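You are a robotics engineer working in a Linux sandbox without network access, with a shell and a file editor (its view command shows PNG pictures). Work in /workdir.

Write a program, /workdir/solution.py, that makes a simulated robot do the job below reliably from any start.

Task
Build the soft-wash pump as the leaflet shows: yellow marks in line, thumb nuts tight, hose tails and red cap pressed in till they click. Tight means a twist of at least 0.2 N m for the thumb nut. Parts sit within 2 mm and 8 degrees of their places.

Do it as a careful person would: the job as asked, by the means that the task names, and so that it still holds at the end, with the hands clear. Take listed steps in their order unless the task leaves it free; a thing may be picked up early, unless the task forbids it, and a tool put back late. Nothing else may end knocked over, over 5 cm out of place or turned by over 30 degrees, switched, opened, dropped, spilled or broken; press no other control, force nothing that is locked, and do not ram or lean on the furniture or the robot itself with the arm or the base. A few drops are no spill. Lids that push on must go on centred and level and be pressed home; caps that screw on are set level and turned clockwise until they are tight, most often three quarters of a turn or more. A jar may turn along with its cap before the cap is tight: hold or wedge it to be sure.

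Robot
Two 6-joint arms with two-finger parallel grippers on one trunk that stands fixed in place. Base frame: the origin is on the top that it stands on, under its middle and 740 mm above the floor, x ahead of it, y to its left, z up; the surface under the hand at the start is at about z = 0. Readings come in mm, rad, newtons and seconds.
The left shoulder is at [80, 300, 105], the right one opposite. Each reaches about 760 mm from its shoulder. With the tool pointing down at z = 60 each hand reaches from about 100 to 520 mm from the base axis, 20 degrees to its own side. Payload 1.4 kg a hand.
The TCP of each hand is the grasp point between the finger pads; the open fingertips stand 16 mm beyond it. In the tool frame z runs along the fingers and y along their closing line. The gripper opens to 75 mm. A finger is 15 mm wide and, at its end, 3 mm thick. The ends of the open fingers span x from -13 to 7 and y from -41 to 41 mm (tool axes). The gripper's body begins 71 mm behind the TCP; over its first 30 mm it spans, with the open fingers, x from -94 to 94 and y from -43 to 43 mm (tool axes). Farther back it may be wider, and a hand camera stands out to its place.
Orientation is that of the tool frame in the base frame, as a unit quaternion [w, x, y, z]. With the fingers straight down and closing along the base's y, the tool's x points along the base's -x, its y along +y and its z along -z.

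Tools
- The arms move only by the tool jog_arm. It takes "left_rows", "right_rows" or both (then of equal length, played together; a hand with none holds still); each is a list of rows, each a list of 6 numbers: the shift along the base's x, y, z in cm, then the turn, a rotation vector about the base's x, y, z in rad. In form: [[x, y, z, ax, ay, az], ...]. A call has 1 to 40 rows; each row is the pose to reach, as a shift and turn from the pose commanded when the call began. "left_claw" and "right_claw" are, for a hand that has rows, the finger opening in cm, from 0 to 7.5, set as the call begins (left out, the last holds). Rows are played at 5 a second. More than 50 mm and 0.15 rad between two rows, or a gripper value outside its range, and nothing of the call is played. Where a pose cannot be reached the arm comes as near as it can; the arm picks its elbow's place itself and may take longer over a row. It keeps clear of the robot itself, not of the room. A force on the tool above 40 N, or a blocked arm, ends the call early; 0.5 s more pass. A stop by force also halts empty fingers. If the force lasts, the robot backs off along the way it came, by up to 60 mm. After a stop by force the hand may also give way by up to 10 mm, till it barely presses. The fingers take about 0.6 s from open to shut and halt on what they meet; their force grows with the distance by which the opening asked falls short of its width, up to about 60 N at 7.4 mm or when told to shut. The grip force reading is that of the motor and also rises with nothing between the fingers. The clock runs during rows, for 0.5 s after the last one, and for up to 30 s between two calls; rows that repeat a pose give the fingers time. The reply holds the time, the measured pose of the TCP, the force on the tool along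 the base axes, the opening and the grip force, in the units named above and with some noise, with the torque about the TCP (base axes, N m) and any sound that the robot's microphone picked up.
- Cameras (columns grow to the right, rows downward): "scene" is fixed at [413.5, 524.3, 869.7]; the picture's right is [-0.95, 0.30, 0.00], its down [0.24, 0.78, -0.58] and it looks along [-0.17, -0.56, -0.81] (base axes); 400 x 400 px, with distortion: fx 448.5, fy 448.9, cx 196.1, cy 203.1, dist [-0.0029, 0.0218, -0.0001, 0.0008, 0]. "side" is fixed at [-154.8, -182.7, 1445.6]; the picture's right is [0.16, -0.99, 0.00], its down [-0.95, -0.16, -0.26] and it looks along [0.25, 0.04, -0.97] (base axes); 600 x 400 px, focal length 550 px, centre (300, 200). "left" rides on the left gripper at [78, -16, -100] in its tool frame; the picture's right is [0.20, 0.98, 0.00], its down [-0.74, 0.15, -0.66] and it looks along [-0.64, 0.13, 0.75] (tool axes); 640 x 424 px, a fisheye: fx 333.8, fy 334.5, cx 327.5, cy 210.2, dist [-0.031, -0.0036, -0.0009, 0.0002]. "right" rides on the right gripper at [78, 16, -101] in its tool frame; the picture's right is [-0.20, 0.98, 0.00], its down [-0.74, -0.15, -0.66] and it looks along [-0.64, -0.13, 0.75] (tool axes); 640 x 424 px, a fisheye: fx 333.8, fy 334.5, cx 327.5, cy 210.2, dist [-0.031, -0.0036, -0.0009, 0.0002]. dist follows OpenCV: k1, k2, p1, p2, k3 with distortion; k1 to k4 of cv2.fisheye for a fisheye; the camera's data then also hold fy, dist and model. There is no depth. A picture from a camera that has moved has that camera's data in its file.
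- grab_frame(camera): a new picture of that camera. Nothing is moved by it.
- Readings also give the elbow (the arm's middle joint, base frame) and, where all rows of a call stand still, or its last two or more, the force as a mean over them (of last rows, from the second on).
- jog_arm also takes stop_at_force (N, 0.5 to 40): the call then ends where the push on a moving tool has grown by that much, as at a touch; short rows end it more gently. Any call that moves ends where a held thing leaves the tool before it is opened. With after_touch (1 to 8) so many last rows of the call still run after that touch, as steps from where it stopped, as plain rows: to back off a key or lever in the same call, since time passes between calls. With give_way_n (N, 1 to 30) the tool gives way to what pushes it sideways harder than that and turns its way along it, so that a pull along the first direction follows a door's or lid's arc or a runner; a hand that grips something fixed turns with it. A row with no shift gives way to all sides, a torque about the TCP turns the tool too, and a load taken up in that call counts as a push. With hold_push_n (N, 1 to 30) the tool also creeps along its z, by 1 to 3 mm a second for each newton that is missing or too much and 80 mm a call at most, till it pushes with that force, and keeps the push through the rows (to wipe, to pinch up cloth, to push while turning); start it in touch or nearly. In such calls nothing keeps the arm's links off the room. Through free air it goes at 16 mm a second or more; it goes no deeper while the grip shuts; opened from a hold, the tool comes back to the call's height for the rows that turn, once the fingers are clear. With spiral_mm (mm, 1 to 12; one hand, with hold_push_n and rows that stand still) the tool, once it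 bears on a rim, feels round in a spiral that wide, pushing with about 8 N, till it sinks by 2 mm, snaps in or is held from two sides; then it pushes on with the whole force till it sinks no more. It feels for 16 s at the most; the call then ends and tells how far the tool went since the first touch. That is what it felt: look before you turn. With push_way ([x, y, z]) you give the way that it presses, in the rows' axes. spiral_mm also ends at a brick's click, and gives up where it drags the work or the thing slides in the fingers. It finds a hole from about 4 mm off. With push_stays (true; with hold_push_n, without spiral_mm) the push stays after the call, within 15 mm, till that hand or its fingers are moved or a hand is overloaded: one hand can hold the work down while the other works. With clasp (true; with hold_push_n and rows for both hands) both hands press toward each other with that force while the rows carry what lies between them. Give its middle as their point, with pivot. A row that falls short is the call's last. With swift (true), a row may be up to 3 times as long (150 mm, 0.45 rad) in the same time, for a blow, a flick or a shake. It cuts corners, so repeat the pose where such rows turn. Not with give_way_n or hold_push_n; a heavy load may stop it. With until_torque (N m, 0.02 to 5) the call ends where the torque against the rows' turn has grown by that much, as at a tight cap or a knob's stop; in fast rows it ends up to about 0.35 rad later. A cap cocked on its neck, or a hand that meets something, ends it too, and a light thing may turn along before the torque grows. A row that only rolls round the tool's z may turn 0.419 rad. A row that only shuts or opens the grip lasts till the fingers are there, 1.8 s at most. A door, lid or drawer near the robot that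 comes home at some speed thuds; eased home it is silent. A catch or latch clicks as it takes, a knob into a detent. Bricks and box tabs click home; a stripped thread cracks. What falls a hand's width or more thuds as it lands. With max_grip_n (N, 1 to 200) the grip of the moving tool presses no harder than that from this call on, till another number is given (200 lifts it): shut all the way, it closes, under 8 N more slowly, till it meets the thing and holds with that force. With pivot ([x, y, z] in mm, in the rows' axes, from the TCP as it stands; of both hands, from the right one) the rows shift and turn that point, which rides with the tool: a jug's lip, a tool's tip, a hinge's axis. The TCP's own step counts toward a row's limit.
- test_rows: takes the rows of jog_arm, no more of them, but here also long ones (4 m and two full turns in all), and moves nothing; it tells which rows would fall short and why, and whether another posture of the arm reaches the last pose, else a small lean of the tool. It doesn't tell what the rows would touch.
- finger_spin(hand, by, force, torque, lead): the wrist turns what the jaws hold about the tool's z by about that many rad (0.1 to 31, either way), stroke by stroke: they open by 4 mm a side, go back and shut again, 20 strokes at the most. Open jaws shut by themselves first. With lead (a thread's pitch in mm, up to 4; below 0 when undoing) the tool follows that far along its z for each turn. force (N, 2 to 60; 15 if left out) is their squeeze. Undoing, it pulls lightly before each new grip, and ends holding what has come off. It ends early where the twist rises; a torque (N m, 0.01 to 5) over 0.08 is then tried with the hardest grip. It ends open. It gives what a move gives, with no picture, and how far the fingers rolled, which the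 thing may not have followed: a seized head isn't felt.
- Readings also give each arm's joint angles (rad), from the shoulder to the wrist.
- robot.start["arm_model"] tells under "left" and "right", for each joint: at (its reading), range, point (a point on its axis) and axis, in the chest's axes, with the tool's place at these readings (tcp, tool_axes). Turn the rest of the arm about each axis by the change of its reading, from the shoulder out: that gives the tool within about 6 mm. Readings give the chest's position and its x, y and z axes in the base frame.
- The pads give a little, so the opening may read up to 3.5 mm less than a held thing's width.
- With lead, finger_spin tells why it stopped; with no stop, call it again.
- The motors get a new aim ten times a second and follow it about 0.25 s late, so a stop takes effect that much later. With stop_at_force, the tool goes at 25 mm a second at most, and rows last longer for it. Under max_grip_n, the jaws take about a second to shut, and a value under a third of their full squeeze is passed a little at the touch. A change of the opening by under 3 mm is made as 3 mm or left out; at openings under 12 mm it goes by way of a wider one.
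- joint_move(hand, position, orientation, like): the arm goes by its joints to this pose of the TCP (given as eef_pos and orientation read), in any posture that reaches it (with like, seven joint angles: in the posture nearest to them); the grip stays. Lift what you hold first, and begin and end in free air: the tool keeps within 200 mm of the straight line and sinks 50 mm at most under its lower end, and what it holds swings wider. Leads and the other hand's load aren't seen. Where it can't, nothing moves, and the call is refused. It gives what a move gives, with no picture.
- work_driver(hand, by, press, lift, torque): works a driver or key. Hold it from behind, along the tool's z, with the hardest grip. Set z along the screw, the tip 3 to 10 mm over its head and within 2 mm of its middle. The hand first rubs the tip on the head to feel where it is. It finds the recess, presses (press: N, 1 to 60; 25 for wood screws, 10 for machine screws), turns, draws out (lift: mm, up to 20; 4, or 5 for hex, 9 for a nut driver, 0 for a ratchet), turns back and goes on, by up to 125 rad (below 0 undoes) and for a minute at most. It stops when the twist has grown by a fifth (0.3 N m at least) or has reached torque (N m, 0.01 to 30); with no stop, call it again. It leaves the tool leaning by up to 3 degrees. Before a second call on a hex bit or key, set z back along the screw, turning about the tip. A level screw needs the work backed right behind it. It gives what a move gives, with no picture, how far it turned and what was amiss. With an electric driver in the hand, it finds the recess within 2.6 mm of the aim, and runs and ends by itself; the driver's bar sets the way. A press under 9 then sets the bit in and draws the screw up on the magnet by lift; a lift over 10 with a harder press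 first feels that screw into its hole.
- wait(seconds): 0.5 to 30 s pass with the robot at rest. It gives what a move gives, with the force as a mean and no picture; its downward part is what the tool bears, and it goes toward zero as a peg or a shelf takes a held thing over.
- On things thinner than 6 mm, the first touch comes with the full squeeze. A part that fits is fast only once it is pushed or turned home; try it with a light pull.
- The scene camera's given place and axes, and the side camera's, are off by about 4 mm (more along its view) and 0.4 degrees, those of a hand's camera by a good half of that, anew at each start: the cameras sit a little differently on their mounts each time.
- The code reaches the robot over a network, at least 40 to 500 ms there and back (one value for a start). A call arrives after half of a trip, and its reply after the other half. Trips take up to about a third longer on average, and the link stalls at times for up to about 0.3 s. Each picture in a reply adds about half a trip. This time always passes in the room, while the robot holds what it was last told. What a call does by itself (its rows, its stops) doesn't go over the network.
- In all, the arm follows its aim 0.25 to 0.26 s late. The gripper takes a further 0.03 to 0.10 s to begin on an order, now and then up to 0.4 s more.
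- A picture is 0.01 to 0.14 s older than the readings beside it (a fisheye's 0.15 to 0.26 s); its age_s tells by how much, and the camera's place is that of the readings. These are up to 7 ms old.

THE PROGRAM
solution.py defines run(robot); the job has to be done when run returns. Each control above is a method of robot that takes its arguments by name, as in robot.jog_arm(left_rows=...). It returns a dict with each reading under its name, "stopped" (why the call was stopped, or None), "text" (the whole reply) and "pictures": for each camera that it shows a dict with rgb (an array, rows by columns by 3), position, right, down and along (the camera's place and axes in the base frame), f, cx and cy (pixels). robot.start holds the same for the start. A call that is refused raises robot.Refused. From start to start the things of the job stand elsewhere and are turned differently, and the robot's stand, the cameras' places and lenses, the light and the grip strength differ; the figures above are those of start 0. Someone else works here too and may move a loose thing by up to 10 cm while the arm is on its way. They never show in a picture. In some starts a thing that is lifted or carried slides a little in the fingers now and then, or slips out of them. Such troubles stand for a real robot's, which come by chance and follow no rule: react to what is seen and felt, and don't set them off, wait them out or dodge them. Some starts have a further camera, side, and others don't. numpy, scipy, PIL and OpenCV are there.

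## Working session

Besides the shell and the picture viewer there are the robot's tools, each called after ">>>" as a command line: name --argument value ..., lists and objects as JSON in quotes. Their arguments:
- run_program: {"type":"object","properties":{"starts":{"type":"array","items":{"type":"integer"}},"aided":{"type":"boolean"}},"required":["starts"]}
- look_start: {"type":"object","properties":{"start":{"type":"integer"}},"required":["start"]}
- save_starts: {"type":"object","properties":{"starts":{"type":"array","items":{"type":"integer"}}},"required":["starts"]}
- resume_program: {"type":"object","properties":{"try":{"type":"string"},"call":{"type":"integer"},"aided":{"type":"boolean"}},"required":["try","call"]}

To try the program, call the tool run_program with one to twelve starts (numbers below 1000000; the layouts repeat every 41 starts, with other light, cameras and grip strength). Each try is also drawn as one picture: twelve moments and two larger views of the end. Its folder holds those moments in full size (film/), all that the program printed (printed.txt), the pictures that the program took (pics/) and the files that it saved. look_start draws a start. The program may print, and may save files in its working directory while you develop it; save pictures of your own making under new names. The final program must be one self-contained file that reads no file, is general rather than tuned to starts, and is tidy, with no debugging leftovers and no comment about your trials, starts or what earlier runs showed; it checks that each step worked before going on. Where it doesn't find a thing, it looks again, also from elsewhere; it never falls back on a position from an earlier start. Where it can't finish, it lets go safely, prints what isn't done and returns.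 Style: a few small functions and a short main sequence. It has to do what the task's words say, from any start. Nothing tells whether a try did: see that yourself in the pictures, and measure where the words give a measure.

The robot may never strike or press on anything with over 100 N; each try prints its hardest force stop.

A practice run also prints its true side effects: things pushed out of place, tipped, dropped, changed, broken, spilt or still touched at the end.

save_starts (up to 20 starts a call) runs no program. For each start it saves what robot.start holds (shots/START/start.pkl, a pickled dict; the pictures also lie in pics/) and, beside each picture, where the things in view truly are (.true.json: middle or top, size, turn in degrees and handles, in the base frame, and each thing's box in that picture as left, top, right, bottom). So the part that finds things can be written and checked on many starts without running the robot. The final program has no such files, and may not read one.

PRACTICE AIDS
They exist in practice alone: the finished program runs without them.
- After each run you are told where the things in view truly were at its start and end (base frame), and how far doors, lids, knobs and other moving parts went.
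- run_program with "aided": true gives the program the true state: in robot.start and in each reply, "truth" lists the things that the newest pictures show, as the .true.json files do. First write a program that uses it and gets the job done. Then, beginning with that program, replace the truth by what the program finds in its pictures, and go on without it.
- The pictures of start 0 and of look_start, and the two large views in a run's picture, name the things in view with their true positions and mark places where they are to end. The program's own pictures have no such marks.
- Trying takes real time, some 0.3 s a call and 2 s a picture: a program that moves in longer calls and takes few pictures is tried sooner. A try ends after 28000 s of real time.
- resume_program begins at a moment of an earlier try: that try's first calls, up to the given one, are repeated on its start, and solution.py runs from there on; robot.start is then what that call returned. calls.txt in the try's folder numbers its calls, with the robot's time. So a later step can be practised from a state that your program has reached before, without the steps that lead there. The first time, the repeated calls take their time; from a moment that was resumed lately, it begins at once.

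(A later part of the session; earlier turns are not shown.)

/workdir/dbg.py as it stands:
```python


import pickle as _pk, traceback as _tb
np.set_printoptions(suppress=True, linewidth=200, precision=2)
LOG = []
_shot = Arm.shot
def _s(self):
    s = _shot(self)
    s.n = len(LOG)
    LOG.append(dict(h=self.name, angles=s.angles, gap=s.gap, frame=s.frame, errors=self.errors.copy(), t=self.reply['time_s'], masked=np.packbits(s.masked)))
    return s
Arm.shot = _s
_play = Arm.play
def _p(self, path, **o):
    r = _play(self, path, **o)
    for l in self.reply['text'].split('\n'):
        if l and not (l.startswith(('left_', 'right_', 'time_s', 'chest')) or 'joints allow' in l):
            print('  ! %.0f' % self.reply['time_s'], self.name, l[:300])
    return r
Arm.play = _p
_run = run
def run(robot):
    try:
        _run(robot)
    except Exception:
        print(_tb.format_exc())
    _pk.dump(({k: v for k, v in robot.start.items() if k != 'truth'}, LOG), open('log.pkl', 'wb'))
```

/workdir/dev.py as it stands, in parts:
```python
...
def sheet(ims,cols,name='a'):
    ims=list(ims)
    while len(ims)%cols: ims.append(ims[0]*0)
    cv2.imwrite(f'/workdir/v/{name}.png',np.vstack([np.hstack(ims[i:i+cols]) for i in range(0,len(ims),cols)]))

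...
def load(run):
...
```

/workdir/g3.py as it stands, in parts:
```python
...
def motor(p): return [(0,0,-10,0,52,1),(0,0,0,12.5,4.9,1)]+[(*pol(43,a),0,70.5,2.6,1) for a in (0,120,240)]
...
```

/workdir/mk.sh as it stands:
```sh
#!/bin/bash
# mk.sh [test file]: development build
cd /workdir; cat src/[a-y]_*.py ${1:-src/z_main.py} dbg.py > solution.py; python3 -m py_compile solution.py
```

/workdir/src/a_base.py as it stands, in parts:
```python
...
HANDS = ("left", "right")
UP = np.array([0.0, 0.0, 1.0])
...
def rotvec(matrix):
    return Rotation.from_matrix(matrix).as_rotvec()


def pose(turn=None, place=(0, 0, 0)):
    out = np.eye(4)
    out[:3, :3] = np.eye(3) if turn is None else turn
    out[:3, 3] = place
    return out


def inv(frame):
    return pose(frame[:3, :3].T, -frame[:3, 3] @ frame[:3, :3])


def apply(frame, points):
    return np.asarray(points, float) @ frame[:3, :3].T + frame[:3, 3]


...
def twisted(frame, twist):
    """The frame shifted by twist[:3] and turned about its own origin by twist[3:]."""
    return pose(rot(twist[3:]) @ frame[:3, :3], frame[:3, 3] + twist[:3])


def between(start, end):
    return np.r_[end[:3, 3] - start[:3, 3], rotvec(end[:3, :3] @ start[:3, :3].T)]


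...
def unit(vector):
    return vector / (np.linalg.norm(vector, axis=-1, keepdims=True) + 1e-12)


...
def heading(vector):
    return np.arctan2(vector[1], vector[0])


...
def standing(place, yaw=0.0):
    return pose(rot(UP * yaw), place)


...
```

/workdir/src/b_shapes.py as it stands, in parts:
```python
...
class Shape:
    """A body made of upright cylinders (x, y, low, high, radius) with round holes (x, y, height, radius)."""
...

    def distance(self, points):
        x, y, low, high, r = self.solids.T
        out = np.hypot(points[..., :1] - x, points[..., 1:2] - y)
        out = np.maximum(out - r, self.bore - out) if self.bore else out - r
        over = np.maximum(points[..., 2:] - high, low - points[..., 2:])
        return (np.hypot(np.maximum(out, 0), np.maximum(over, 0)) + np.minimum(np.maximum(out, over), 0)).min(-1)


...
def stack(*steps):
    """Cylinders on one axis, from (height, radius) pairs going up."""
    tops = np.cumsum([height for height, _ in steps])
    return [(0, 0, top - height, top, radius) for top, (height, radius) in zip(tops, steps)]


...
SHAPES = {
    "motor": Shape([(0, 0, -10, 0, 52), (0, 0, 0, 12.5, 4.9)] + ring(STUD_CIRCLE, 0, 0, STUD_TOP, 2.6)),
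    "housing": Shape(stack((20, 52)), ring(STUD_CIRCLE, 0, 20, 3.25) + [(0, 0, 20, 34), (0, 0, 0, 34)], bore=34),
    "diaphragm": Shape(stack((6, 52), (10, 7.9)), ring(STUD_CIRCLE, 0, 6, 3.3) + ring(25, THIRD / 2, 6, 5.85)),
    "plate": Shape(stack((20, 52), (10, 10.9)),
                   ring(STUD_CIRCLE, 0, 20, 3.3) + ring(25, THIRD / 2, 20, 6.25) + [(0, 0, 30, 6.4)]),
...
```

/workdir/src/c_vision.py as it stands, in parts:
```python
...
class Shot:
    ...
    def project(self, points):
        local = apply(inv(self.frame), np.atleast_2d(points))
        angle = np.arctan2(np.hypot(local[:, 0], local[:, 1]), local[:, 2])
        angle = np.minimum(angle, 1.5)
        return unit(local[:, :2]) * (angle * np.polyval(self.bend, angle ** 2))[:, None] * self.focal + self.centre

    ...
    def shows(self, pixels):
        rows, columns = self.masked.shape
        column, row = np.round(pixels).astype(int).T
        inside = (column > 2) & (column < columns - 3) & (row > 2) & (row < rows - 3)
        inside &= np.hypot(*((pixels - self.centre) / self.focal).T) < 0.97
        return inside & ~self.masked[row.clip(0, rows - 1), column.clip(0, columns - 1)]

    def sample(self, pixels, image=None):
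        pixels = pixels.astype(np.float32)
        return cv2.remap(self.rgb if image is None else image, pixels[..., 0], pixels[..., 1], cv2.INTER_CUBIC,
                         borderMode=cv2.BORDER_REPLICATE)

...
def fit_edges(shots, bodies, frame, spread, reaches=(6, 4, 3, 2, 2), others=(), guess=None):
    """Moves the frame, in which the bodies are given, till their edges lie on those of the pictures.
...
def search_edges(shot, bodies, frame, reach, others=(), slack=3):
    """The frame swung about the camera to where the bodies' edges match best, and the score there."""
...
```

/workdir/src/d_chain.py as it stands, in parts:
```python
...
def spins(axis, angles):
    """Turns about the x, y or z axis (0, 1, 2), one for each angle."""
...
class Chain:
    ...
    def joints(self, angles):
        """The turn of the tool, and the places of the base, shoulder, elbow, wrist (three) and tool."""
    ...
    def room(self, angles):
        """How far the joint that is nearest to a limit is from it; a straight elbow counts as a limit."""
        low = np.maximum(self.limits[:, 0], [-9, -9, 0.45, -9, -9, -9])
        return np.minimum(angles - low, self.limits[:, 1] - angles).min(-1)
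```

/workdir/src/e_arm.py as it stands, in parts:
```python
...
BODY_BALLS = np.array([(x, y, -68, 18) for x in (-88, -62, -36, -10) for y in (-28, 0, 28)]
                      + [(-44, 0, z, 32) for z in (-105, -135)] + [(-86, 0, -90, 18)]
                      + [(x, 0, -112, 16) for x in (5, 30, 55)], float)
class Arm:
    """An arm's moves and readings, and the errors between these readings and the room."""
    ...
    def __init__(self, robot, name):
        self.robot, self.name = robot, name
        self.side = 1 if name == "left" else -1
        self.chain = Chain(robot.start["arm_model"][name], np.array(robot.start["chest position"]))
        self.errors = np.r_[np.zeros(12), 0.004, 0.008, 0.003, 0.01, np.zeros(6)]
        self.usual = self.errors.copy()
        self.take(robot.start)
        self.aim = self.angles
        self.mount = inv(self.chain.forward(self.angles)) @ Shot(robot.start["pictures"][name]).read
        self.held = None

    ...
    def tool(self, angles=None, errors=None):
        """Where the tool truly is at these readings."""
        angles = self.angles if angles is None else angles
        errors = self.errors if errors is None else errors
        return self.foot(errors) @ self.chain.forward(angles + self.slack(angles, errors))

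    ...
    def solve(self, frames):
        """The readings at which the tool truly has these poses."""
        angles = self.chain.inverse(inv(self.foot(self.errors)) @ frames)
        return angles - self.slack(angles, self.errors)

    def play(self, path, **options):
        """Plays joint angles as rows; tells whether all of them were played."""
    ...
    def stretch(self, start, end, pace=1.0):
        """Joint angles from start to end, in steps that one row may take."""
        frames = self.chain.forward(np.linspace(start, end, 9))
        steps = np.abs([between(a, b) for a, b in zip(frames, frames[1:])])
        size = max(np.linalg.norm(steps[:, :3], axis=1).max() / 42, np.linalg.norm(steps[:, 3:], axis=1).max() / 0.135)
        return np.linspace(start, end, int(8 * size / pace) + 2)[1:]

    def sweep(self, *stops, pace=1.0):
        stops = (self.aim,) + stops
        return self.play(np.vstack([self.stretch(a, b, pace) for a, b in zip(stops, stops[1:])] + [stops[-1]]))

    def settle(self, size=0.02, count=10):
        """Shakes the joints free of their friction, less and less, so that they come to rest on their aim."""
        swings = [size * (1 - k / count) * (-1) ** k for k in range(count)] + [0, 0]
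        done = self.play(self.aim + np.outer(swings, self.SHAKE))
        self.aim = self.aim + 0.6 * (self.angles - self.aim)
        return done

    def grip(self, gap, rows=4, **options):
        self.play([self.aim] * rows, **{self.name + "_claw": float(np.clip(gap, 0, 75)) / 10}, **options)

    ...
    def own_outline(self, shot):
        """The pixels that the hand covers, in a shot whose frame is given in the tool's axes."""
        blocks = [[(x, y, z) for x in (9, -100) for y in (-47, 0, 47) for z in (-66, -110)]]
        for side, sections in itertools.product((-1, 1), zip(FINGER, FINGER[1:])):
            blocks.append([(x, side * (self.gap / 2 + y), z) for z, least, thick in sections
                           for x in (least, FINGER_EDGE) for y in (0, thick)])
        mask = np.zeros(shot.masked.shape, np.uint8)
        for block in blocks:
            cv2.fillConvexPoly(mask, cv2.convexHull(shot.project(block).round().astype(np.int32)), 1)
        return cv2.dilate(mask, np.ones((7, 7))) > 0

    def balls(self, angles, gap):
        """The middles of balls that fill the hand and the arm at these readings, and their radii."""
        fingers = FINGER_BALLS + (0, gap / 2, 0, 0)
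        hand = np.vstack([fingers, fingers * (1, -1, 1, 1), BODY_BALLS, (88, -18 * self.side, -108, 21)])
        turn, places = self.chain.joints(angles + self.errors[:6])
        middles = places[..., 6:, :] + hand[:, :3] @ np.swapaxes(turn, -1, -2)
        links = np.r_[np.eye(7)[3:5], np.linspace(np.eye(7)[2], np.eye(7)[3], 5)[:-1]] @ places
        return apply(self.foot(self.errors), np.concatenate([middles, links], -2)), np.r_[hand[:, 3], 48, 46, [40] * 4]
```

View /workdir/v/a.png

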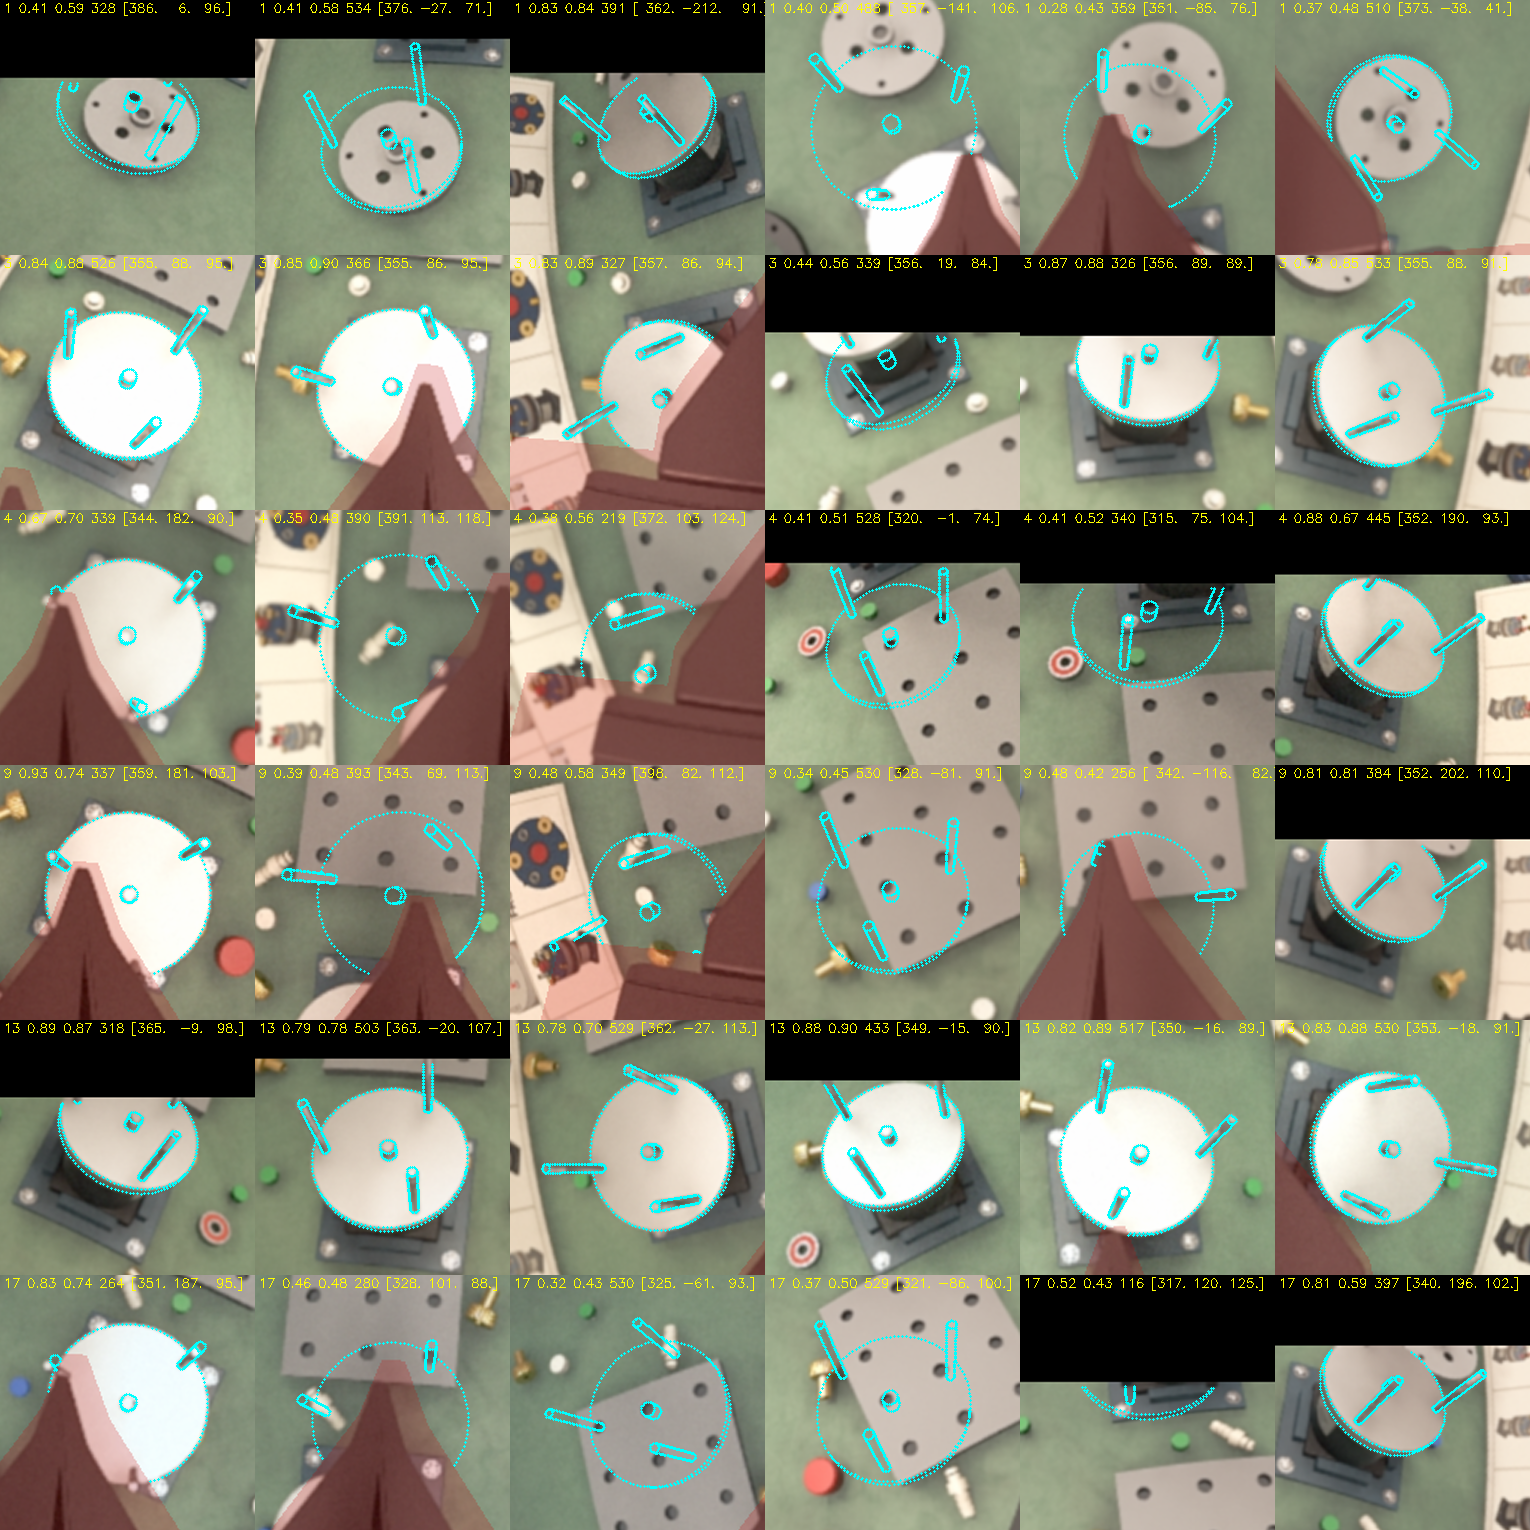

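```bash
cd /workdir && cat > src/f_scene.py <<'E'


# ---------------------------------------------------------------- the bench

class Block:
    """A convex body: a box, with further faces (normal, point) cut off."""

    def __init__(self, low, high, *cuts):
        faces = [(e, high) for e in np.eye(3)] + [(-e, low) for e in np.eye(3)] + list(cuts)
        self.normals = unit(np.array([normal for normal, _ in faces], float))
        self.offsets = (self.normals * [point for _, point in faces]).sum(1)

    def distance(self, points):
        return (points @ self.normals.T - self.offsets).max(-1)

    def hides(self, eye, points, skin=0.0):
        height, rate = self.offsets - skin - self.normals @ eye, (points - eye) @ self.normals.T + 1e-9
        enter = np.where(rate < 0, height / rate, 0).max(1).clip(0)
        return enter < np.where(rate > 0, height / rate, 1).min(1).clip(None, 1)


# What is fixed to the bench, measured from the point of its top that lies under the motor.
FLANGE, RACK_TOP, FAR = 102.0, 15.0, 2000.0
MAT = Block((-400, -600, -FAR), (370, 600, FAR))
RACK = Block((-80, -315, -FAR), (80, -110, RACK_TOP))
STAND = [Block((-62, -62, -FAR), (62, 62, 10)), Block((-42, -42, -FAR), (42, 42, FLANGE - 10))]
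LEAFLET = Block((150, -150, -FAR), (FAR, 260, 300), ((-0.9, 0, 0.42), (150, 0, 0)))
WALLS = [Block((-FAR, -FAR, -FAR), (FAR, -610, FAR)), Block((375, -FAR, -FAR), (FAR, FAR, FAR)),
         Block((-FAR, 680, -FAR), (FAR, FAR, 320))]
MAST = Shape(stack((FAR, 50)))


class Thing:
    def __init__(self, kind, frame):
        self.kind, self.frame, self.shape = kind, frame, SHAPES[kind]
        self.sightings = []

    @property
    def middle(self):
        return apply(self.frame, UP * self.shape.height / 2)


class Scene:
    """What is known of the bench: the motor, the parts that are built on it and those that lie about."""

    def __init__(self, robot):
        self.robot = robot
        self.arms = [Arm(robot, name) for name in HANDS]
        self.motor = None
        self.built = [(SHAPES["motor"], np.eye(4))]
        self.loose = []
        self.landmarks = []
        self.dice = np.random.default_rng(1)

    def other(self, arm):
        return self.arms[arm is self.arms[0]]

    def ground(self):
        return standing(self.motor.frame[:3, 3] * (1, 1, 0), heading(self.motor.frame[:3, 0]))

    def pump(self):
        return [(shape, self.motor.frame @ at) for shape, at in self.built]

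    def furniture(self):
        robot = [(MAST, np.eye(4))] + [(ARM_FOOT, pose(None, arm.chain.base)) for arm in self.arms]
        return [(block, self.ground()) for block in (RACK, LEAFLET, *STAND, *WALLS)] + robot

    def bodies(self, skip=None):
        return self.pump() + [(thing.shape, thing.frame) for thing in self.loose if thing is not skip]

    def gaps(self, points, radii, bodies, enough=40.0):
        """How far each ball is from the bench, its furniture and the bodies."""
        flat, radii = points.reshape(-1, 3), np.broadcast_to(radii, points.shape[:-1]).ravel()
        least = np.minimum(flat[:, 2], radii + enough)
        low, high = flat.min(0), flat.max(0)
        for shape, frame in self.furniture() + bodies:
            near = slice(None)
            if isinstance(shape, Shape) and shape is not MAST:
                size = np.hypot(shape.radius, shape.height) + enough
                if np.linalg.norm(frame[:3, 3] - frame[:3, 3].clip(low, high)) > size + radii.max():
                    continue
                near = ((flat - frame[:3, 3]) ** 2).sum(1) < (size + radii) ** 2
            least[near] = np.minimum(least[near], shape.distance(apply(inv(frame), flat[near])))
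        return (least - radii).reshape(points.shape[:-1])

    def clearance(self, arm, angles, gap, bodies=None, load=None):
        """For each posture, how far the arm and its load (balls in the tool's axes) keep from everything."""
        points, radii = arm.balls(angles, gap, load)
        radii = radii + np.where(radii > 13, 6, 0)
        least = self.gaps(points, radii, self.bodies() if bodies is None else bodies).min(-1)
        big = radii > 13
        points, radii = points[:, big], radii[big]
        other, sizes = self.other(arm).balls(self.other(arm).aim, self.other(arm).gap)
        for centre, size in zip(other[sizes > 7], sizes[sizes > 7]):
            least = np.minimum(least, (np.linalg.norm(points - centre, axis=-1) - radii).min(-1) - size - 25)
        places = arm.chain.joints(angles)[1]
        for share in np.linspace(0, 0.8, 5):
            upper = places[:, 1:2] + share * (places[:, 2:3] - places[:, 1:2])
            least = np.minimum(least, (np.linalg.norm(points - upper, axis=-1) - radii)[:, :-6].min(-1) - 45)
        return least

    def in_sight(self, eye, points, bodies=()):
        seen = np.ones(len(points), bool)
        for shape, frame in self.furniture() + list(bodies):
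            seen &= ~shape.hides(apply(inv(frame), eye), apply(inv(frame), points), 0.0)
        return seen


ARM_FOOT = Shape([(0, 0, 0, 130, 48)] + [(0, y, 0, 6, 42) for y in (-68, -35, 35, 68)])
E
cat > src/g_moves.py <<'E'


# ---------------------------------------------------------------- moving about

TUCKED = np.array([0.0, -0.1, 1.3, 1.4, 0.0, 0.0])


class Trouble(Exception):
    """A step that did not work."""


def way_is_free(scene, arm, stops):
    """Whether the arm keeps well clear on its way, and no nearer at the ends than it has to."""
    path = np.vstack([stops[0]] + [arm.stretch(a, b, 0.45) for a, b in zip(stops, stops[1:])])
    clear = scene.clearance(arm, path, arm.gap, load=arm.load())
    run = np.r_[0, np.cumsum(np.linalg.norm(np.diff(arm.tool(path)[:, :3, 3], axis=0), axis=1))]
    wanted = np.minimum(clear[0] + 0.1 * run, clear[-1] + 0.1 * (run[-1] - run)) - 4
    return (clear >= np.minimum(wanted, 20)).all()


def route(scene, arm, goal):
    """Stops on a free way to the goal: straight, or drawn in toward the tucked posture."""
    start = arm.aim
    for attempt in range(60):
        drawn = [end + min(1.0, 0.25 * attempt) * scene.dice.uniform(0.5, 1) * (TUCKED - end) * (0, 1, 1, 1, 0.5, 0)
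                 + scene.dice.normal(0, min(0.3, 0.02 * max(0, attempt - 4)), 6) for end in (start, goal)]
        stops = [start, *(np.clip(q, *(arm.chain.limits + (0.08, -0.08)).T) for q in drawn if attempt), goal]
        if way_is_free(scene, arm, stops):
            return stops[1:]
    return None


def travel(scene, arm, goal):
    for _ in range(3):
        stops = route(scene, arm, goal)
        if stops is not None and arm.sweep(*stops):
            return
    raise Trouble(f"the {arm.name} arm found no free way")


def park(scene, arm):
    """Tucks the arm in and swings it as far out of the way as the room allows."""
    postures = TUCKED + np.outer(np.linspace(0.8, 0, 5) * arm.side, np.eye(6)[0])
    goal = postures[np.argmax(scene.clearance(arm, postures, 75).clip(None, 25))]
    if np.abs(goal - arm.aim).max() > 0.1:
        travel(scene, arm, goal)


def take_turn(scene, arm):
    park(scene, scene.other(arm))


def view_postures(scene, arm, target, distance, rise=(0.7, 1.4), count=5000):
    """Free postures from which the hand's camera has the target in the clear part of its picture."""
    draw = scene.dice.uniform
    ray = spins(2, draw(-np.pi, np.pi, count)) @ spins(1, np.pi / 2 + draw(*rise, count))
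    aside = spins(0, draw(-0.44, -0.3, count)) @ spins(1, draw(-0.3, 0.3, count))
    frames = np.tile(np.eye(4), (count, 1, 1))
    frames[:, :3, :3] = ray @ spins(2, draw(-np.pi, np.pi, count)) @ aside
    frames[:, :3, 3] = target - ray[:, :, 2] * draw(*distance, (count, 1))
    angles = arm.solve(frames @ inv(arm.lens()))
    angles = angles[arm.chain.room(angles) > 0.1][:150]
    if len(angles):
        angles = angles[scene.clearance(arm, angles, arm.gap, load=arm.load()) > 20]
    return angles


def look_from(scene, arm, angles):
    travel(scene, arm, angles)
    arm.settle(0.015, 6)
    return arm.shot()
E
cat > src/h_calibration.py <<'E'


# ---------------------------------------------------------------- finding the motor, and the arms' errors

class Sighting:
    """A thing's pose in a camera's axes, with weights for its errors."""

    def __init__(self, shot, fit):
        self.arm, self.angles = shot.arm, shot.angles
        self.seen = inv(shot.frame) @ fit.frame
        doubt = np.linalg.inv(fit.information + np.diag([1e-4] * 3 + [1.0] * 3)) + np.diag([0.36] * 3 + [2e-5] * 3)
        self.weights = np.linalg.cholesky(np.linalg.inv(doubt)).T


def calibrate(scene):
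    """Fits both arms' errors, and where the landmarks stand on the level bench, to all sightings."""
    marks, size = scene.landmarks, len(Arm.SPREAD)
    frames = np.array([mark.frame for mark in marks])
    groups = []
    for arm in scene.arms:
        mine = [(k, s) for k, mark in enumerate(marks) for s in mark.sightings if s.arm is arm]
        groups.append([np.array(column) for column in zip(*[(k, s.angles, s.seen, s.weights) for k, s in mine])])

    def placed(values):
        moves, out = values[2 * size:].reshape(-1, 3), frames.copy()
        out[:, :2, 3] += moves[:, :2]
        out[:, :3, :3] = spins(2, moves[:, 2]) @ frames[:, :3, :3]
        return out

    def misses(values):
        where, out = placed(values), [(values - usual) / spread]
        for arm, errors, group in zip(scene.arms, values[:2 * size].reshape(2, -1), groups):
            if group:
                index, angles, seen, weights = group
                found = arm.tool(angles, errors) @ arm.lens(errors) @ seen
                turn = rotvec(found[:, :3, :3] @ where[index, :3, :3].transpose(0, 2, 1))
                miss = (weights @ np.c_[found[:, :3, 3] - where[index, :3, 3], turn][..., None])[..., 0]
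                out.append((miss / (1 + (miss ** 2).sum(1, keepdims=True) / 16) ** 0.25).ravel())
        return np.concatenate(out)

    spread = np.r_[Arm.SPREAD, Arm.SPREAD, np.tile([100, 100, 0.5], len(marks))]
    usual = np.r_[Arm.USUAL, Arm.USUAL, np.zeros(3 * len(marks))]
    start = np.r_[scene.arms[0].errors, scene.arms[1].errors, np.zeros(3 * len(marks))]
    best = least_squares(misses, start, x_scale=spread, max_nfev=8, ftol=1e-4).x
    for arm, errors in zip(scene.arms, best[:2 * size].reshape(2, -1)):
        arm.errors = errors
    for mark, frame in zip(marks, placed(best)):
        mark.frame = frame


def spot_pump(scene, shot, frame, reach):
    """The pump's pose in one picture, if it is near the frame."""
    found, _ = search_edges(shot, scene.built, frame, reach, slack=5)
    fit = fit_edges([shot], scene.built, found, [10, 10, 10, 0.1, 0.1, 0.1], (8, 8, 6, 4, 3, 2, 2))
    return fit if fit.share > 0.62 and fit.count > 250 else None


def find_motor(scene):
    """Looks along the middle of the bench, with both arms kept on their inner sides."""
    for arm in scene.arms:
        arm.grip(0, rows=1)
        arm.sweep(TUCKED)
    for shoulder, arm in itertools.product((-0.1, 0.1, -0.3), scene.arms):
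        for swing in (0.1, -0.25, -0.6):
            arm.sweep(np.array([swing * arm.side, shoulder, 1.4 - shoulder, 1.4, 0.6 * arm.side, -1.8 * arm.side]))
            shot = arm.shot()
            guesses = [standing((360, y, FLANGE)) for y in range(-300, 301, 60)]
            fits = [spot_pump(scene, shot, guess, 45) for guess in guesses if shot.shows(shot.project(guess[:3, 3]))[0]]
            fit = max(filter(None, fits), key=lambda fit: fit.share, default=None)
            if fit and fit.share > 0.72:
                scene.motor = Thing("motor", standing((*fit.frame[:2, 3], FLANGE), heading(fit.frame[:3, 0])))
                scene.motor.sightings.append(Sighting(shot, fit))
                scene.landmarks.append(scene.motor)
                return calibrate(scene)
        arm.sweep(TUCKED)
    raise Trouble("the motor was not found")


def learn_errors(scene, arm, wanted=9):
    """Looks at the motor from postures that differ as much as they can."""
    take_turn(scene, arm)
    used = []
    for _ in range(2 * wanted):
        near = 330 if len(used) < 2 else 230
        postures = view_postures(scene, arm, scene.motor.middle, (near, near + 100), (0.5, 1.3))
        if len(used) == wanted or not len(postures):
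            break
        apart = np.linalg.norm((postures[:, None] - np.array(used or [arm.aim])) * (1, 1, 1, 1, 1, 0.5), axis=2).min(1)
        shot = look_from(scene, arm, postures[apart.argmax() if used else apart.argmin()])
        fit = spot_pump(scene, shot, scene.motor.frame, 45 if len(used) < 3 else 15)
        if fit:
            used.append(shot.angles)
            scene.motor.sightings.append(Sighting(shot, fit))
            calibrate(scene)
    if len(used) < 4:
        raise Trouble(f"the {arm.name} camera did not see the motor well")
E
python3 - <<'E'
import re
s=open('/workdir/src/e_arm.py').read()
s=s.replace("""    SHAKE =""","""    USUAL = np.r_[np.zeros(12), 0.004, 0.008, 0.003, 0.01, np.zeros(6)]
    SHAKE =""")
s=s.replace("""        self.errors = np.r_[np.zeros(12), 0.004, 0.008, 0.003, 0.01, np.zeros(6)]
        self.usual = self.errors.copy()
""","""        self.errors = self.USUAL
""")
s=s.replace("""    def balls(self, angles, gap):""","""    def load(self):
        return None if self.held is None else self.held.shape.balls(self.held.frame)

    def balls(self, angles, gap, load=None):""")
s=s.replace("""        hand = np.vstack([fingers, fingers * (1, -1, 1, 1), BODY_BALLS, (88, -18 * self.side, -108, 21)])
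""","""        hand = np.vstack([fingers, fingers * (1, -1, 1, 1), BODY_BALLS, (88, -18 * self.side, -108, 21)])
        hand = hand if load is None else np.vstack([load, hand])
""")
s=s.replace("(-47, 0, 47) for z in (-66, -110)]]","(-44, 0, 44) for z in (-72, -110)]]")
s=s.replace('''        return np.linspace(start, end, int(8 * size / pace) + 2)[1:]
''','''        return np.linspace(start, end, int(8 * size / pace) + 2)[1:]
''')
s=s.replace('''        return self.play(np.vstack([self.stretch(a, b, pace) for a, b in zip(stops, stops[1:])] + [stops[-1]]))
''','''        rows = []
        for start, end in zip(stops, stops[1:]):
            steps = self.stretch(start, end, pace)
            before = steps[-2] if len(steps) > 1 else start
            rows += [0.6 * start + 0.4 * steps[0], *steps[:-1], 0.35 * before + 0.65 * end, end]
        return self.play(rows + [stops[-1]])
''')
open('/workdir/src/e_arm.py','w').write(s)
s=open('/workdir/src/b_shapes.py').read()
s=s.replace('''    def distance(self, points):''','''    def balls(self, frame):
        """Balls (x, y, z, radius) along the body's rims, placed by the frame."""
        points = apply(frame, self.rims[::6])
        return np.c_[points, np.ones(len(points))]

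    def distance(self, points):''')
open('/workdir/src/b_shapes.py','w').write(s)
E
cat > src/i_survey.py <<'E'


# ---------------------------------------------------------------- finding the parts

def survey(scene, arm, spots, times=2, most=7):
    """Pictures from high up that together show each of the spots so many times."""
    take_turn(scene, arm)
    arm.grip(0, rows=1)
    draw, count = scene.dice.uniform, 400
    flip = scene.dice.choice((-1, 1), count)
    postures = np.c_[draw(-1, 1.7, count) * arm.side, draw(-0.3, 0.5, count), draw(1.1, 1.8, count),
                     draw(1.2, 1.42, count), flip * draw(0.3, 0.9, count), -flip * draw(1.2, 1.9, count)]
    postures = postures[scene.clearance(arm, postures, 0) > 30]
    lens, covers = arm.shot(), []
    for lens.frame in arm.tool(postures) @ arm.lens():
        away = lens.frame[:3, 3] - spots
        near = (np.linalg.norm(away, axis=1) < 540) & (unit(away)[:, 2] > 0.6)
        covers.append(near & lens.shows(lens.project(spots)) & scene.in_sight(lens.frame[:3, 3], spots, scene.pump()))
    covers, needed, chosen = np.array(covers), np.full(len(spots), float(times)), []
    while len(chosen) < most:
        gain = covers @ needed.clip(0) ** 2 * [all(np.abs(q - postures[k]).max() > 0.25 for k in chosen) for q in postures]
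        if gain.max() < 1:
            break
        chosen.append(gain.argmax())
        needed -= covers[chosen[-1]]
    return [look_from(scene, arm, q) for q in sorted(postures[chosen], key=lambda q: (q[5] > 0, q[0] * q[5]))]


def spots_of(scene, arm):
    """Points on the mat that this arm is the nearer one to, and reaches."""
    spots = np.array([(x, y, 12.0) for x in range(0, 680, 45) for y in range(-760, 761, 45)])
    keep = (spots[:, 1] * arm.side > -30) & (np.linalg.norm(spots - arm.chain.base, axis=1) < 640)
    keep &= MAT.distance(apply(inv(scene.ground()), spots)) < -60
    return spots[keep & (scene.gaps(spots + 6 * UP, 0.0, []) > 0)]
E
cat > t.py <<'E'


def run(robot):
    import time
    scene = Scene(robot)
    find_motor(scene)
    print('motor', scene.motor.frame[:3, 3], len(LOG))
    for arm in scene.arms:
        t = time.time(); learn_errors(scene, arm)
        print(arm.name, (arm.errors * np.r_[[1000] * 6, 1, 1, 1, [1000] * 7, 1, 1, 1, [1000] * 3]).round(), scene.motor.frame[:3, 3], heading(scene.motor.frame[:3, 0]).round(3), len(LOG), round(time.time() - t))
    for arm in scene.arms[::-1]:
        survey(scene, arm, spots_of(scene, arm)); print(len(LOG))
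    for e in LOG:
        a = scene.arms[e['h'] == 'right']; e['frame'] = a.tool(e['angles']) @ a.lens(); e['motor'] = scene.motor.frame; e['errors'] = a.errors
E
./mk.sh t.py
cat > fake.py <<'E'
# a blind stand-in for the robot, to shake out typing errors
from dev import *
class Robot:
    class Refused(Exception): pass
    def __init__(s,i):
        s.start=pickle.load(open(f'/workdir/shots/{i}/start.pkl','rb')); s.r=dict(s.start); s.r['text']=''
        s.T={h:pose(Rotation.from_quat(np.roll(s.r[h+'_orientation'],-1)).as_matrix(),s.r[h+'_eef_pos']) for h in HANDS}; s.calls=0
    def jog_arm(s,**k):
        s.calls+=1
        for h in HANDS:
            if h+'_rows' in k:
                R=np.array(k[h+'_rows'])*[10,10,10,1,1,1]; F=[s.T[h]]+[twisted(s.T[h],r) for r in R]
                st=np.array([between(a,b) for a,b in zip(F,F[1:])]); assert len(R)<=40 and np.linalg.norm(st[:,:3],axis=1).max()<50 and np.linalg.norm(st[:,3:],axis=1).max()<.15,st
                s.T[h]=F[-1]; s.r[h+'_eef_pos']=F[-1][:3,3]; s.r[h+'_orientation']=np.roll(Rotation.from_matrix(F[-1][:3,:3]).as_quat(),1); s.r['time_s']+=len(R)/5+.5
                if h+'_claw' in k: s.r[h+'_finger_gap']=10*k[h+'_claw']
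        return dict(s.r)
    def grab_frame(s,camera): return s.start
E
cat > p2.py <<'E'
from fake import *
import time
for y in (-215,0,185):
    sc=Scene(Robot(0)); sc.motor=Thing('motor',standing((360,y,102)))
    for a in sc.arms: a.grip(0); a.sweep(TUCKED)
    for a in sc.arms:
        t=time.time(); take_turn(sc,a); P=view_postures(sc,a,sc.motor.middle,(230,330),(.5,1.3)); print(y,a.name,len(P),sc.other(a).aim[0],round(time.time()-t,2))
        for q in P[:5]: look_from(sc,a,q)
        print(round(time.time()-t,2),len(survey(sc,a,spots_of(sc,a))),len(spots_of(sc,a)),round(time.time()-t,2))
E
python3 p2.py
```

```text
-215 left 130 -0.8 0.04
0.09 5 104 0.33
-215 right 146 0.19999999999999996 0.04
0.12 7 199 0.59
0 left 132 -0.6000000000000001 0.04
0.11 7 144 0.51
0 right 135 0.8 0.04
0.1 7 163 0.46
185 left 145 0.0 0.03
0.12 7 187 0.64
185 right 120 0.8 0.04
0.12 4 106 0.34
```

```bash
cd /workdir && cat > t.py <<'E'


def run(robot):
    import time
    scene = Scene(robot)
    find_motor(scene)
    print('motor', scene.motor.frame[:3, 3], len(LOG))
    for arm in scene.arms:
        t = time.time(); learn_errors(scene, arm)
        print(arm.name, (arm.errors * np.r_[[1000] * 6, 1, 1, 1, [1000] * 7, 1, 1, 1, [1000] * 3]).round(), scene.motor.frame[:3, 3], heading(scene.motor.frame[:3, 0]).round(3), len(LOG), round(time.time() - t))
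    for arm in scene.arms[::-1]:
        for s in survey(scene, arm, spots_of(scene, arm)): LOG[s.n]['note'] = 'survey'
    truth = robot.start['truth']; truth = truth['things'] if isinstance(truth, dict) else truth
    lid = [(Block((-FAR, -FAR, -FAR), (FAR, FAR, 30)), np.eye(4))]
    scene.bodies = lambda skip=None: scene.pump() + lid
    for arm in scene.arms:
        take_turn(scene, arm); arm.grip(45)
        for t in sorted(truth, key=lambda t: t['centre'][1]):
            if t['size'][0] < 50 and t['centre'][1] * arm.side > 0:
                P = view_postures(scene, arm, np.array(t['centre']), (170, 215), (0.55, 1.2), 9000)
                P = [q for q in P if scene.in_sight((arm.tool(q) @ arm.lens())[:3, 3], np.array([t['centre']]), scene.pump())[0]]
                for q in P[:2]:
                    s = look_from(scene, arm, q); LOG[s.n]['note'] = t
    for e in LOG:
        a = scene.arms[e['h'] == 'right']; e['frame'] = a.tool(e['angles']) @ a.lens(); e['motor'] = scene.motor.frame; e['errors'] = a.errors
E
./mk.sh t.py
```

```text
(no output)
```

>>> run_program --starts '[1,3,4,13]' --aided true

```text
start 1: the program ran to its end; ended at 457 s after 182 calls; force stops 0; side effects: none; picture: runs/012_start1/film.png
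truly, at the start (base frame, mm): cam bearing middle [179.0, -392.0, 6.0], turned 105.0 degrees; drive housing middle [186.0, -170.0, 10.0], turned 59.0 degrees; diaphragm plate middle [162.0, 4.0, 8.0], turned 24.0 degrees; diaphragm piston middle [445.0, -261.0, 8.0], turned -123.0 degrees; inlet valve middle [247.0, -514.0, 8.0], turned 147.0 degrees; diaphragm piston middle [484.0, -247.0, 8.0], turned -161.0 degrees; inlet valve middle [348.0, -555.0, 8.0], turned 116.0 degrees; diaphragm piston middle [481.0, -471.0, 8.0], turned 136.0 degrees; inlet valve middle [483.0, -303.0, 8.0], turned -160.0 degrees; valve plate middle [378.0, -47.0, 15.0], turned -85.0 degrees; outlet valve middle [197.0, -301.0, 8.0], turned -145.0 degrees; pump cover middle [513.0, 192.0, 22.0], turned -58.0 degrees; thumb nut middle [541.0, -476.0, 13.0], turned -109.0 degrees; thumb nut middle [105.0, -449.0, 13.0], turned 34.0 degrees; thumb nut middle [491.0, -562.0, 13.0], turned -87.0 degrees; hose tail middle [549.0, -566.0, 8.0], turned 41.0 degrees
truly, at the end (base frame, mm): cam bearing middle [179.0, -392.0, 6.0], turned 105.0 degrees; drive housing middle [186.0, -170.0, 10.0], turned 59.0 degrees; diaphragm plate middle [162.0, 4.0, 8.0], turned 24.0 degrees; diaphragm piston middle [445.0, -261.0, 8.0], turned -123.0 degrees; inlet valve middle [247.0, -514.0, 8.0], turned 147.0 degrees; diaphragm piston middle [484.0, -247.0, 8.0], turned -161.0 degrees; inlet valve middle [348.0, -555.0, 8.0], turned 116.0 degrees; diaphragm piston middle [481.0, -471.0, 8.0], turned 136.0 degrees; inlet valve middle [483.0, -303.0, 8.0], turned -160.0 degrees; valve plate middle [378.0, -47.0, 15.0], turned -85.0 degrees; outlet valve middle [197.0, -301.0, 8.0], turned -145.0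 degrees; pump cover middle [513.0, 192.0, 22.0], turned -58.0 degrees; thumb nut middle [541.0, -476.0, 13.0], turned -109.0 degrees; thumb nut middle [105.0, -449.0, 13.0], turned 34.0 degrees; thumb nut middle [491.0, -562.0, 13.0], turned -87.0 degrees; hose tail middle [549.0, -566.0, 8.0], turned 41.0 degrees
motor [ 356.69 -220.93  102.  ] 3
left [  3.  19. -13.   6.  41.  20.  -2.   1.   1.  -5.  -1.   0.   2.   8.   5.   8.   0.   0.   1.   5. -19.   0.] [ 346.43 -221.91  102.  ] -0.01 12 29
right [-14.   2. -12.  17. -19.  18.  -2.   1.  -3.   1.   1.  -1.   8.  13.   4.  10.   0.  -1.   2.   9.  -8.  -0.] [ 350.92 -218.06  102.  ] -0.001 21 33

start 3: the program ran to its end; ended at 415 s after 181 calls; force stops 0; side effects: none; picture: runs/012_start3/film.png
truly, at the start (base frame, mm): cam bearing middle [292.0, -264.0, 6.0], turned 74.0 degrees; drive housing middle [138.0, 172.0, 10.0], turned -17.0 degrees; diaphragm plate middle [322.0, 451.0, 8.0], turned 81.0 degrees; diaphragm piston middle [410.0, -6.0, 8.0], turned -125.0 degrees; inlet valve middle [472.0, -126.0, 8.0], turned -131.0 degrees; diaphragm piston middle [145.0, -73.0, 8.0], turned -31.0 degrees; inlet valve middle [370.0, -308.0, 8.0], turned -7.0 degrees; diaphragm piston middle [249.0, 121.0, 8.0], turned 163.0 degrees; inlet valve middle [452.0, -21.0, 8.0], turned -102.0 degrees; valve plate middle [308.0, 248.0, 15.0], turned 100.0 degrees; outlet valve middle [93.0, -119.0, 8.0], turned -86.0 degrees; pump cover middle [546.0, 473.0, 22.0], turned 35.0 degrees; thumb nut middle [254.0, -141.0, 13.0], turned 107.0 degrees; thumb nut middle [455.0, 79.0, 13.0], turned -14.0 degrees; thumb nut middle [85.0, 8.0, 13.0], turned 137.0 degrees; hose tail middle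 [250.0, -32.0, 8.0], turned -145.0 degrees
truly, at the end (base frame, mm): cam bearing middle [236.0, -225.0, 6.0], turned 69.0 degrees; drive housing middle [138.0, 172.0, 10.0], turned -17.0 degrees; diaphragm plate middle [322.0, 451.0, 8.0], turned 81.0 degrees; diaphragm piston middle [410.0, -6.0, 8.0], turned -125.0 degrees; inlet valve middle [472.0, -126.0, 8.0], turned -131.0 degrees; diaphragm piston middle [145.0, -73.0, 8.0], turned -31.0 degrees; inlet valve middle [370.0, -308.0, 8.0], turned -7.0 degrees; diaphragm piston middle [249.0, 121.0, 8.0], turned 163.0 degrees; inlet valve middle [452.0, -21.0, 8.0], turned -102.0 degrees; valve plate middle [308.0, 248.0, 15.0], turned 100.0 degrees; outlet valve middle [93.0, -119.0, 8.0], turned -86.0 degrees; pump cover middle [546.0, 473.0, 22.0], turned 35.0 degrees; thumb nut middle [254.0, -141.0, 13.0], turned 107.0 degrees; thumb nut middle [455.0, 79.0, 13.0], turned -14.0 degrees; thumb nut middle [85.0, 8.0, 13.0], turned 137.0 degrees; hose tail middle [250.0, -32.0, 8.0], turned -145.0 degrees
motor [351.62  96.33 102.  ] 1
left [ -5.  -7.   2.   8.   1.  -5.   2.   1.   0.  -1.  -1.  -1.   9.   2.   6.  10.  -0.  -0.  -0.  -0. -15.  -0.] [350.38  83.45 102.  ] 0.001 10 28
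right [ 4.  5. -2. -1. -3. -4.  2. -0. -3.  4. -3.  0.  2.  5.  5.  7. -1. -0.  2.  5. -6.  0.] [352.94  86.33 102.  ] 0.009 19 30

start 4: the program ran to its end; ended at 431 s after 184 calls; force stops 0; side effects: none; picture: runs/012_start4/film.png
truly, at the start (base frame, mm): cam bearing middle [243.0, 98.0, 6.0], turned -16.0 degrees; drive housing middle [197.0, 423.0, 10.0], turned 74.0 degrees; diaphragm plate middle [375.0, 534.0, 8.0], turned 111.0 degrees; diaphragm piston middle [472.0, 50.0, 8.0], turned -144.0 degrees; inlet valve middle [306.0, 92.0, 8.0], turned 155.0 degrees; diaphragm piston middle [143.0, 223.0, 8.0], turned 22.0 degrees; inlet valve middle [228.0, -142.0, 8.0], turned 132.0 degrees; diaphragm piston middle [252.0, 272.0, 8.0], turned 180.0 degrees; inlet valve middle [183.0, 83.0, 8.0], turned 35.0 degrees; valve plate middle [360.0, 381.0, 15.0], turned -103.0 degrees; outlet valve middle [343.0, -183.0, 8.0], turned -44.0 degrees; pump cover middle [601.0, 462.0, 22.0], turned 92.0 degrees; thumb nut middle [497.0, -125.0, 13.0], turned -162.0 degrees; thumb nut middle [166.0, 173.0, 13.0], turned 41.0 degrees; thumb nut middle [102.0, 115.0, 13.0], turned -70.0 degrees; hose tail middle [465.0, 116.0, 8.0], turned -128.0 degrees
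truly, at the end (base frame, mm): cam bearing middle [243.0, 98.0, 6.0], turned -16.0 degrees; drive housing middle [197.0, 423.0, 10.0], turned 74.0 degrees; diaphragm plate middle [375.0, 534.0, 8.0], turned 111.0 degrees; diaphragm piston middle [472.0, 50.0, 8.0], turned -144.0 degrees; inlet valve middle [306.0, 92.0, 8.0], turned 155.0 degrees; diaphragm piston middle [143.0, 223.0, 8.0], turned 22.0 degrees; inlet valve middle [228.0, -142.0, 8.0], turned 132.0 degrees; diaphragm piston middle [252.0, 272.0, 8.0], turned 180.0 degrees; inlet valve middle [183.0, 83.0, 8.0], turned 35.0 degrees; valve plate middle [360.0, 381.0, 15.0], turned -103.0 degrees; pump cover middle [601.0, 462.0, 22.0], turned 92.0 degrees; thumb nut middle [497.0, -125.0, 13.0], turned -162.0 degrees; thumb nut middle [166.0, 173.0, 13.0], turned 41.0 degrees; thumb nut middle [102.0, 115.0, 13.0], turned -70.0 degrees; hose tail middle [465.0, 116.0, 8.0], turned -128.0 degrees; hose tail middle [114.0, -5.0, 8.0], turned -37.0 degrees
motor [363.64 187.86 102.  ] 1
left [ -3.  -1. -34. -37.   8.  35.   1.   0.   1.  -1.   1.   0.  14.  19.   6.   7.   0.   0.   1.   7. -17.  -0.] [362.69 181.38 102.  ] 0.002 10 31
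right [-17.  13.  -2.   5.  -7.  22.   4.  -0.  -4.  -2.  -1.   1.   4.   7.   7.   8.   2.  -2.  -1.   8. -23.  -0.] [358.49 179.17 102.  ] -0.014 19 30

start 13: the program ran to its end; ended at 517 s after 189 calls; force stops 0; side effects: none; picture: runs/012_start13/film.png
truly, at the start (base frame, mm): cam bearing middle [243.0, -21.0, 6.0], turned -88.0 degrees; drive housing middle [129.0, 80.0, 10.0], turned 82.0 degrees; diaphragm plate middle [288.0, 305.0, 8.0], turned 83.0 degrees; diaphragm piston middle [132.0, -147.0, 8.0], turned -6.0 degrees; inlet valve middle [232.0, -68.0, 8.0], turned -40.0 degrees; diaphragm piston middle [126.0, -28.0, 8.0], turned 46.0 degrees; inlet valve middle [182.0, -104.0, 8.0], turned -100.0 degrees; diaphragm piston middle [488.0, -348.0, 8.0], turned 75.0 degrees; inlet valve middle [468.0, -24.0, 8.0], turned 143.0 degrees; valve plate middle [448.0, 200.0, 15.0], turned 100.0 degrees; outlet valve middle [515.0, -256.0, 8.0], turned -49.0 degrees; pump cover middle [453.0, 345.0, 22.0], turned -6.0 degrees; thumb nut middle [447.0, -427.0, 13.0], turned 50.0 degrees; thumb nut middle [492.0, -144.0, 13.0], turned 156.0 degrees; thumb nut middle [287.0, 66.0, 13.0], turned -21.0 degrees; hose tail middle [241.0, -256.0, 8.0], turned -144.0 degrees
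truly, at the end (base frame, mm): cam bearing middle [243.0, -21.0, 6.0], turned -88.0 degrees; drive housing middle [129.0, 80.0, 10.0], turned 82.0 degrees; diaphragm plate middle [288.0, 305.0, 8.0], turned 83.0 degrees; diaphragm piston middle [132.0, -147.0, 8.0], turned -6.0 degrees; inlet valve middle [232.0, -68.0, 8.0], turned -40.0 degrees; diaphragm piston middle [126.0, -28.0, 8.0], turned 46.0 degrees; inlet valve middle [182.0, -104.0, 8.0], turned -100.0 degrees; diaphragm piston middle [488.0, -348.0, 8.0], turned 75.0 degrees; inlet valve middle [468.0, -24.0, 8.0], turned 143.0 degrees; valve plate middle [448.0, 200.0, 15.0], turned 100.0 degrees; outlet valve middle [515.0, -256.0, 8.0], turned -49.0 degrees; pump cover middle [453.0, 345.0, 22.0], turned -6.0 degrees; thumb nut middle [447.0, -427.0, 13.0], turned 50.0 degrees; thumb nut middle [492.0, -144.0, 13.0], turned 156.0 degrees; thumb nut middle [287.0, 66.0, 13.0], turned -21.0 degrees; hose tail middle [241.0, -256.0, 8.0], turned -144.0 degrees
motor [353.22 -12.89 102.  ] 1
left [ -4.  18. -47.  72.  13.   0.  -1.   1.   3.  -6.   1.  -0.   3.  20.   9.   0.  -0.  -0.  -2.   4. -10.  -0.] [337.3  -21.47 102.  ] -0.005 10 33
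right [ 20.  -2. -11. -28.  -4.  12.  -1.   1.  -2.   0.   1.  -0.   8.  11.   5.   5.  -3.  -2.   1.   4.  -9.   0.] [350.87 -10.69 102.  ] 0.027 19 34
```

```bash
cd /workdir && cat > p1.py <<'E'
from dev import *
ims=[]
X,Y=np.meshgrid(np.arange(400,-430,-1.6),np.arange(640,-640,-1.6),indexing='ij'); P=np.stack([X,Y,0*X],-1).reshape(-1,3)
for s0 in (1,3,4,13):
    arms,S=load(f'012_start{s0}'); st=[]
    for i in range(len(S)):
        s=S[i]
        if s.e.get('note')!='survey': continue
        G=s.e['motor'].copy(); G[2,3]=0
        W=apply(G,P); u=s.project(W); ok=s.shows(u); c=s.sample(u.reshape(X.shape+(2,))).reshape(-1,3); c[~ok]=np.nan; st.append(c)
    im=np.nan_to_num(np.nanmedian(st,0)).reshape(X.shape+(3,))[:,:,::-1]; im=np.ascontiguousarray((255*(im.clip(0,255)/255.)**.7).astype(np.uint8))
    px=lambda x,y:(int((640-y)/1.6),int((400-x)/1.6))
    for lo,hi in (((-80,-315),(80,-110)),((-62,-62),(62,62)),((150,-150),(370,260)),((-400,-610),(375,600))): cv2.rectangle(im,px(*lo),px(*hi),(255,255,0),1)
    ims.append(im); print(len(st))
sheet(ims,2)
E
python3 p1.py 2>/dev/null
```

```text
11
12
13
14
```

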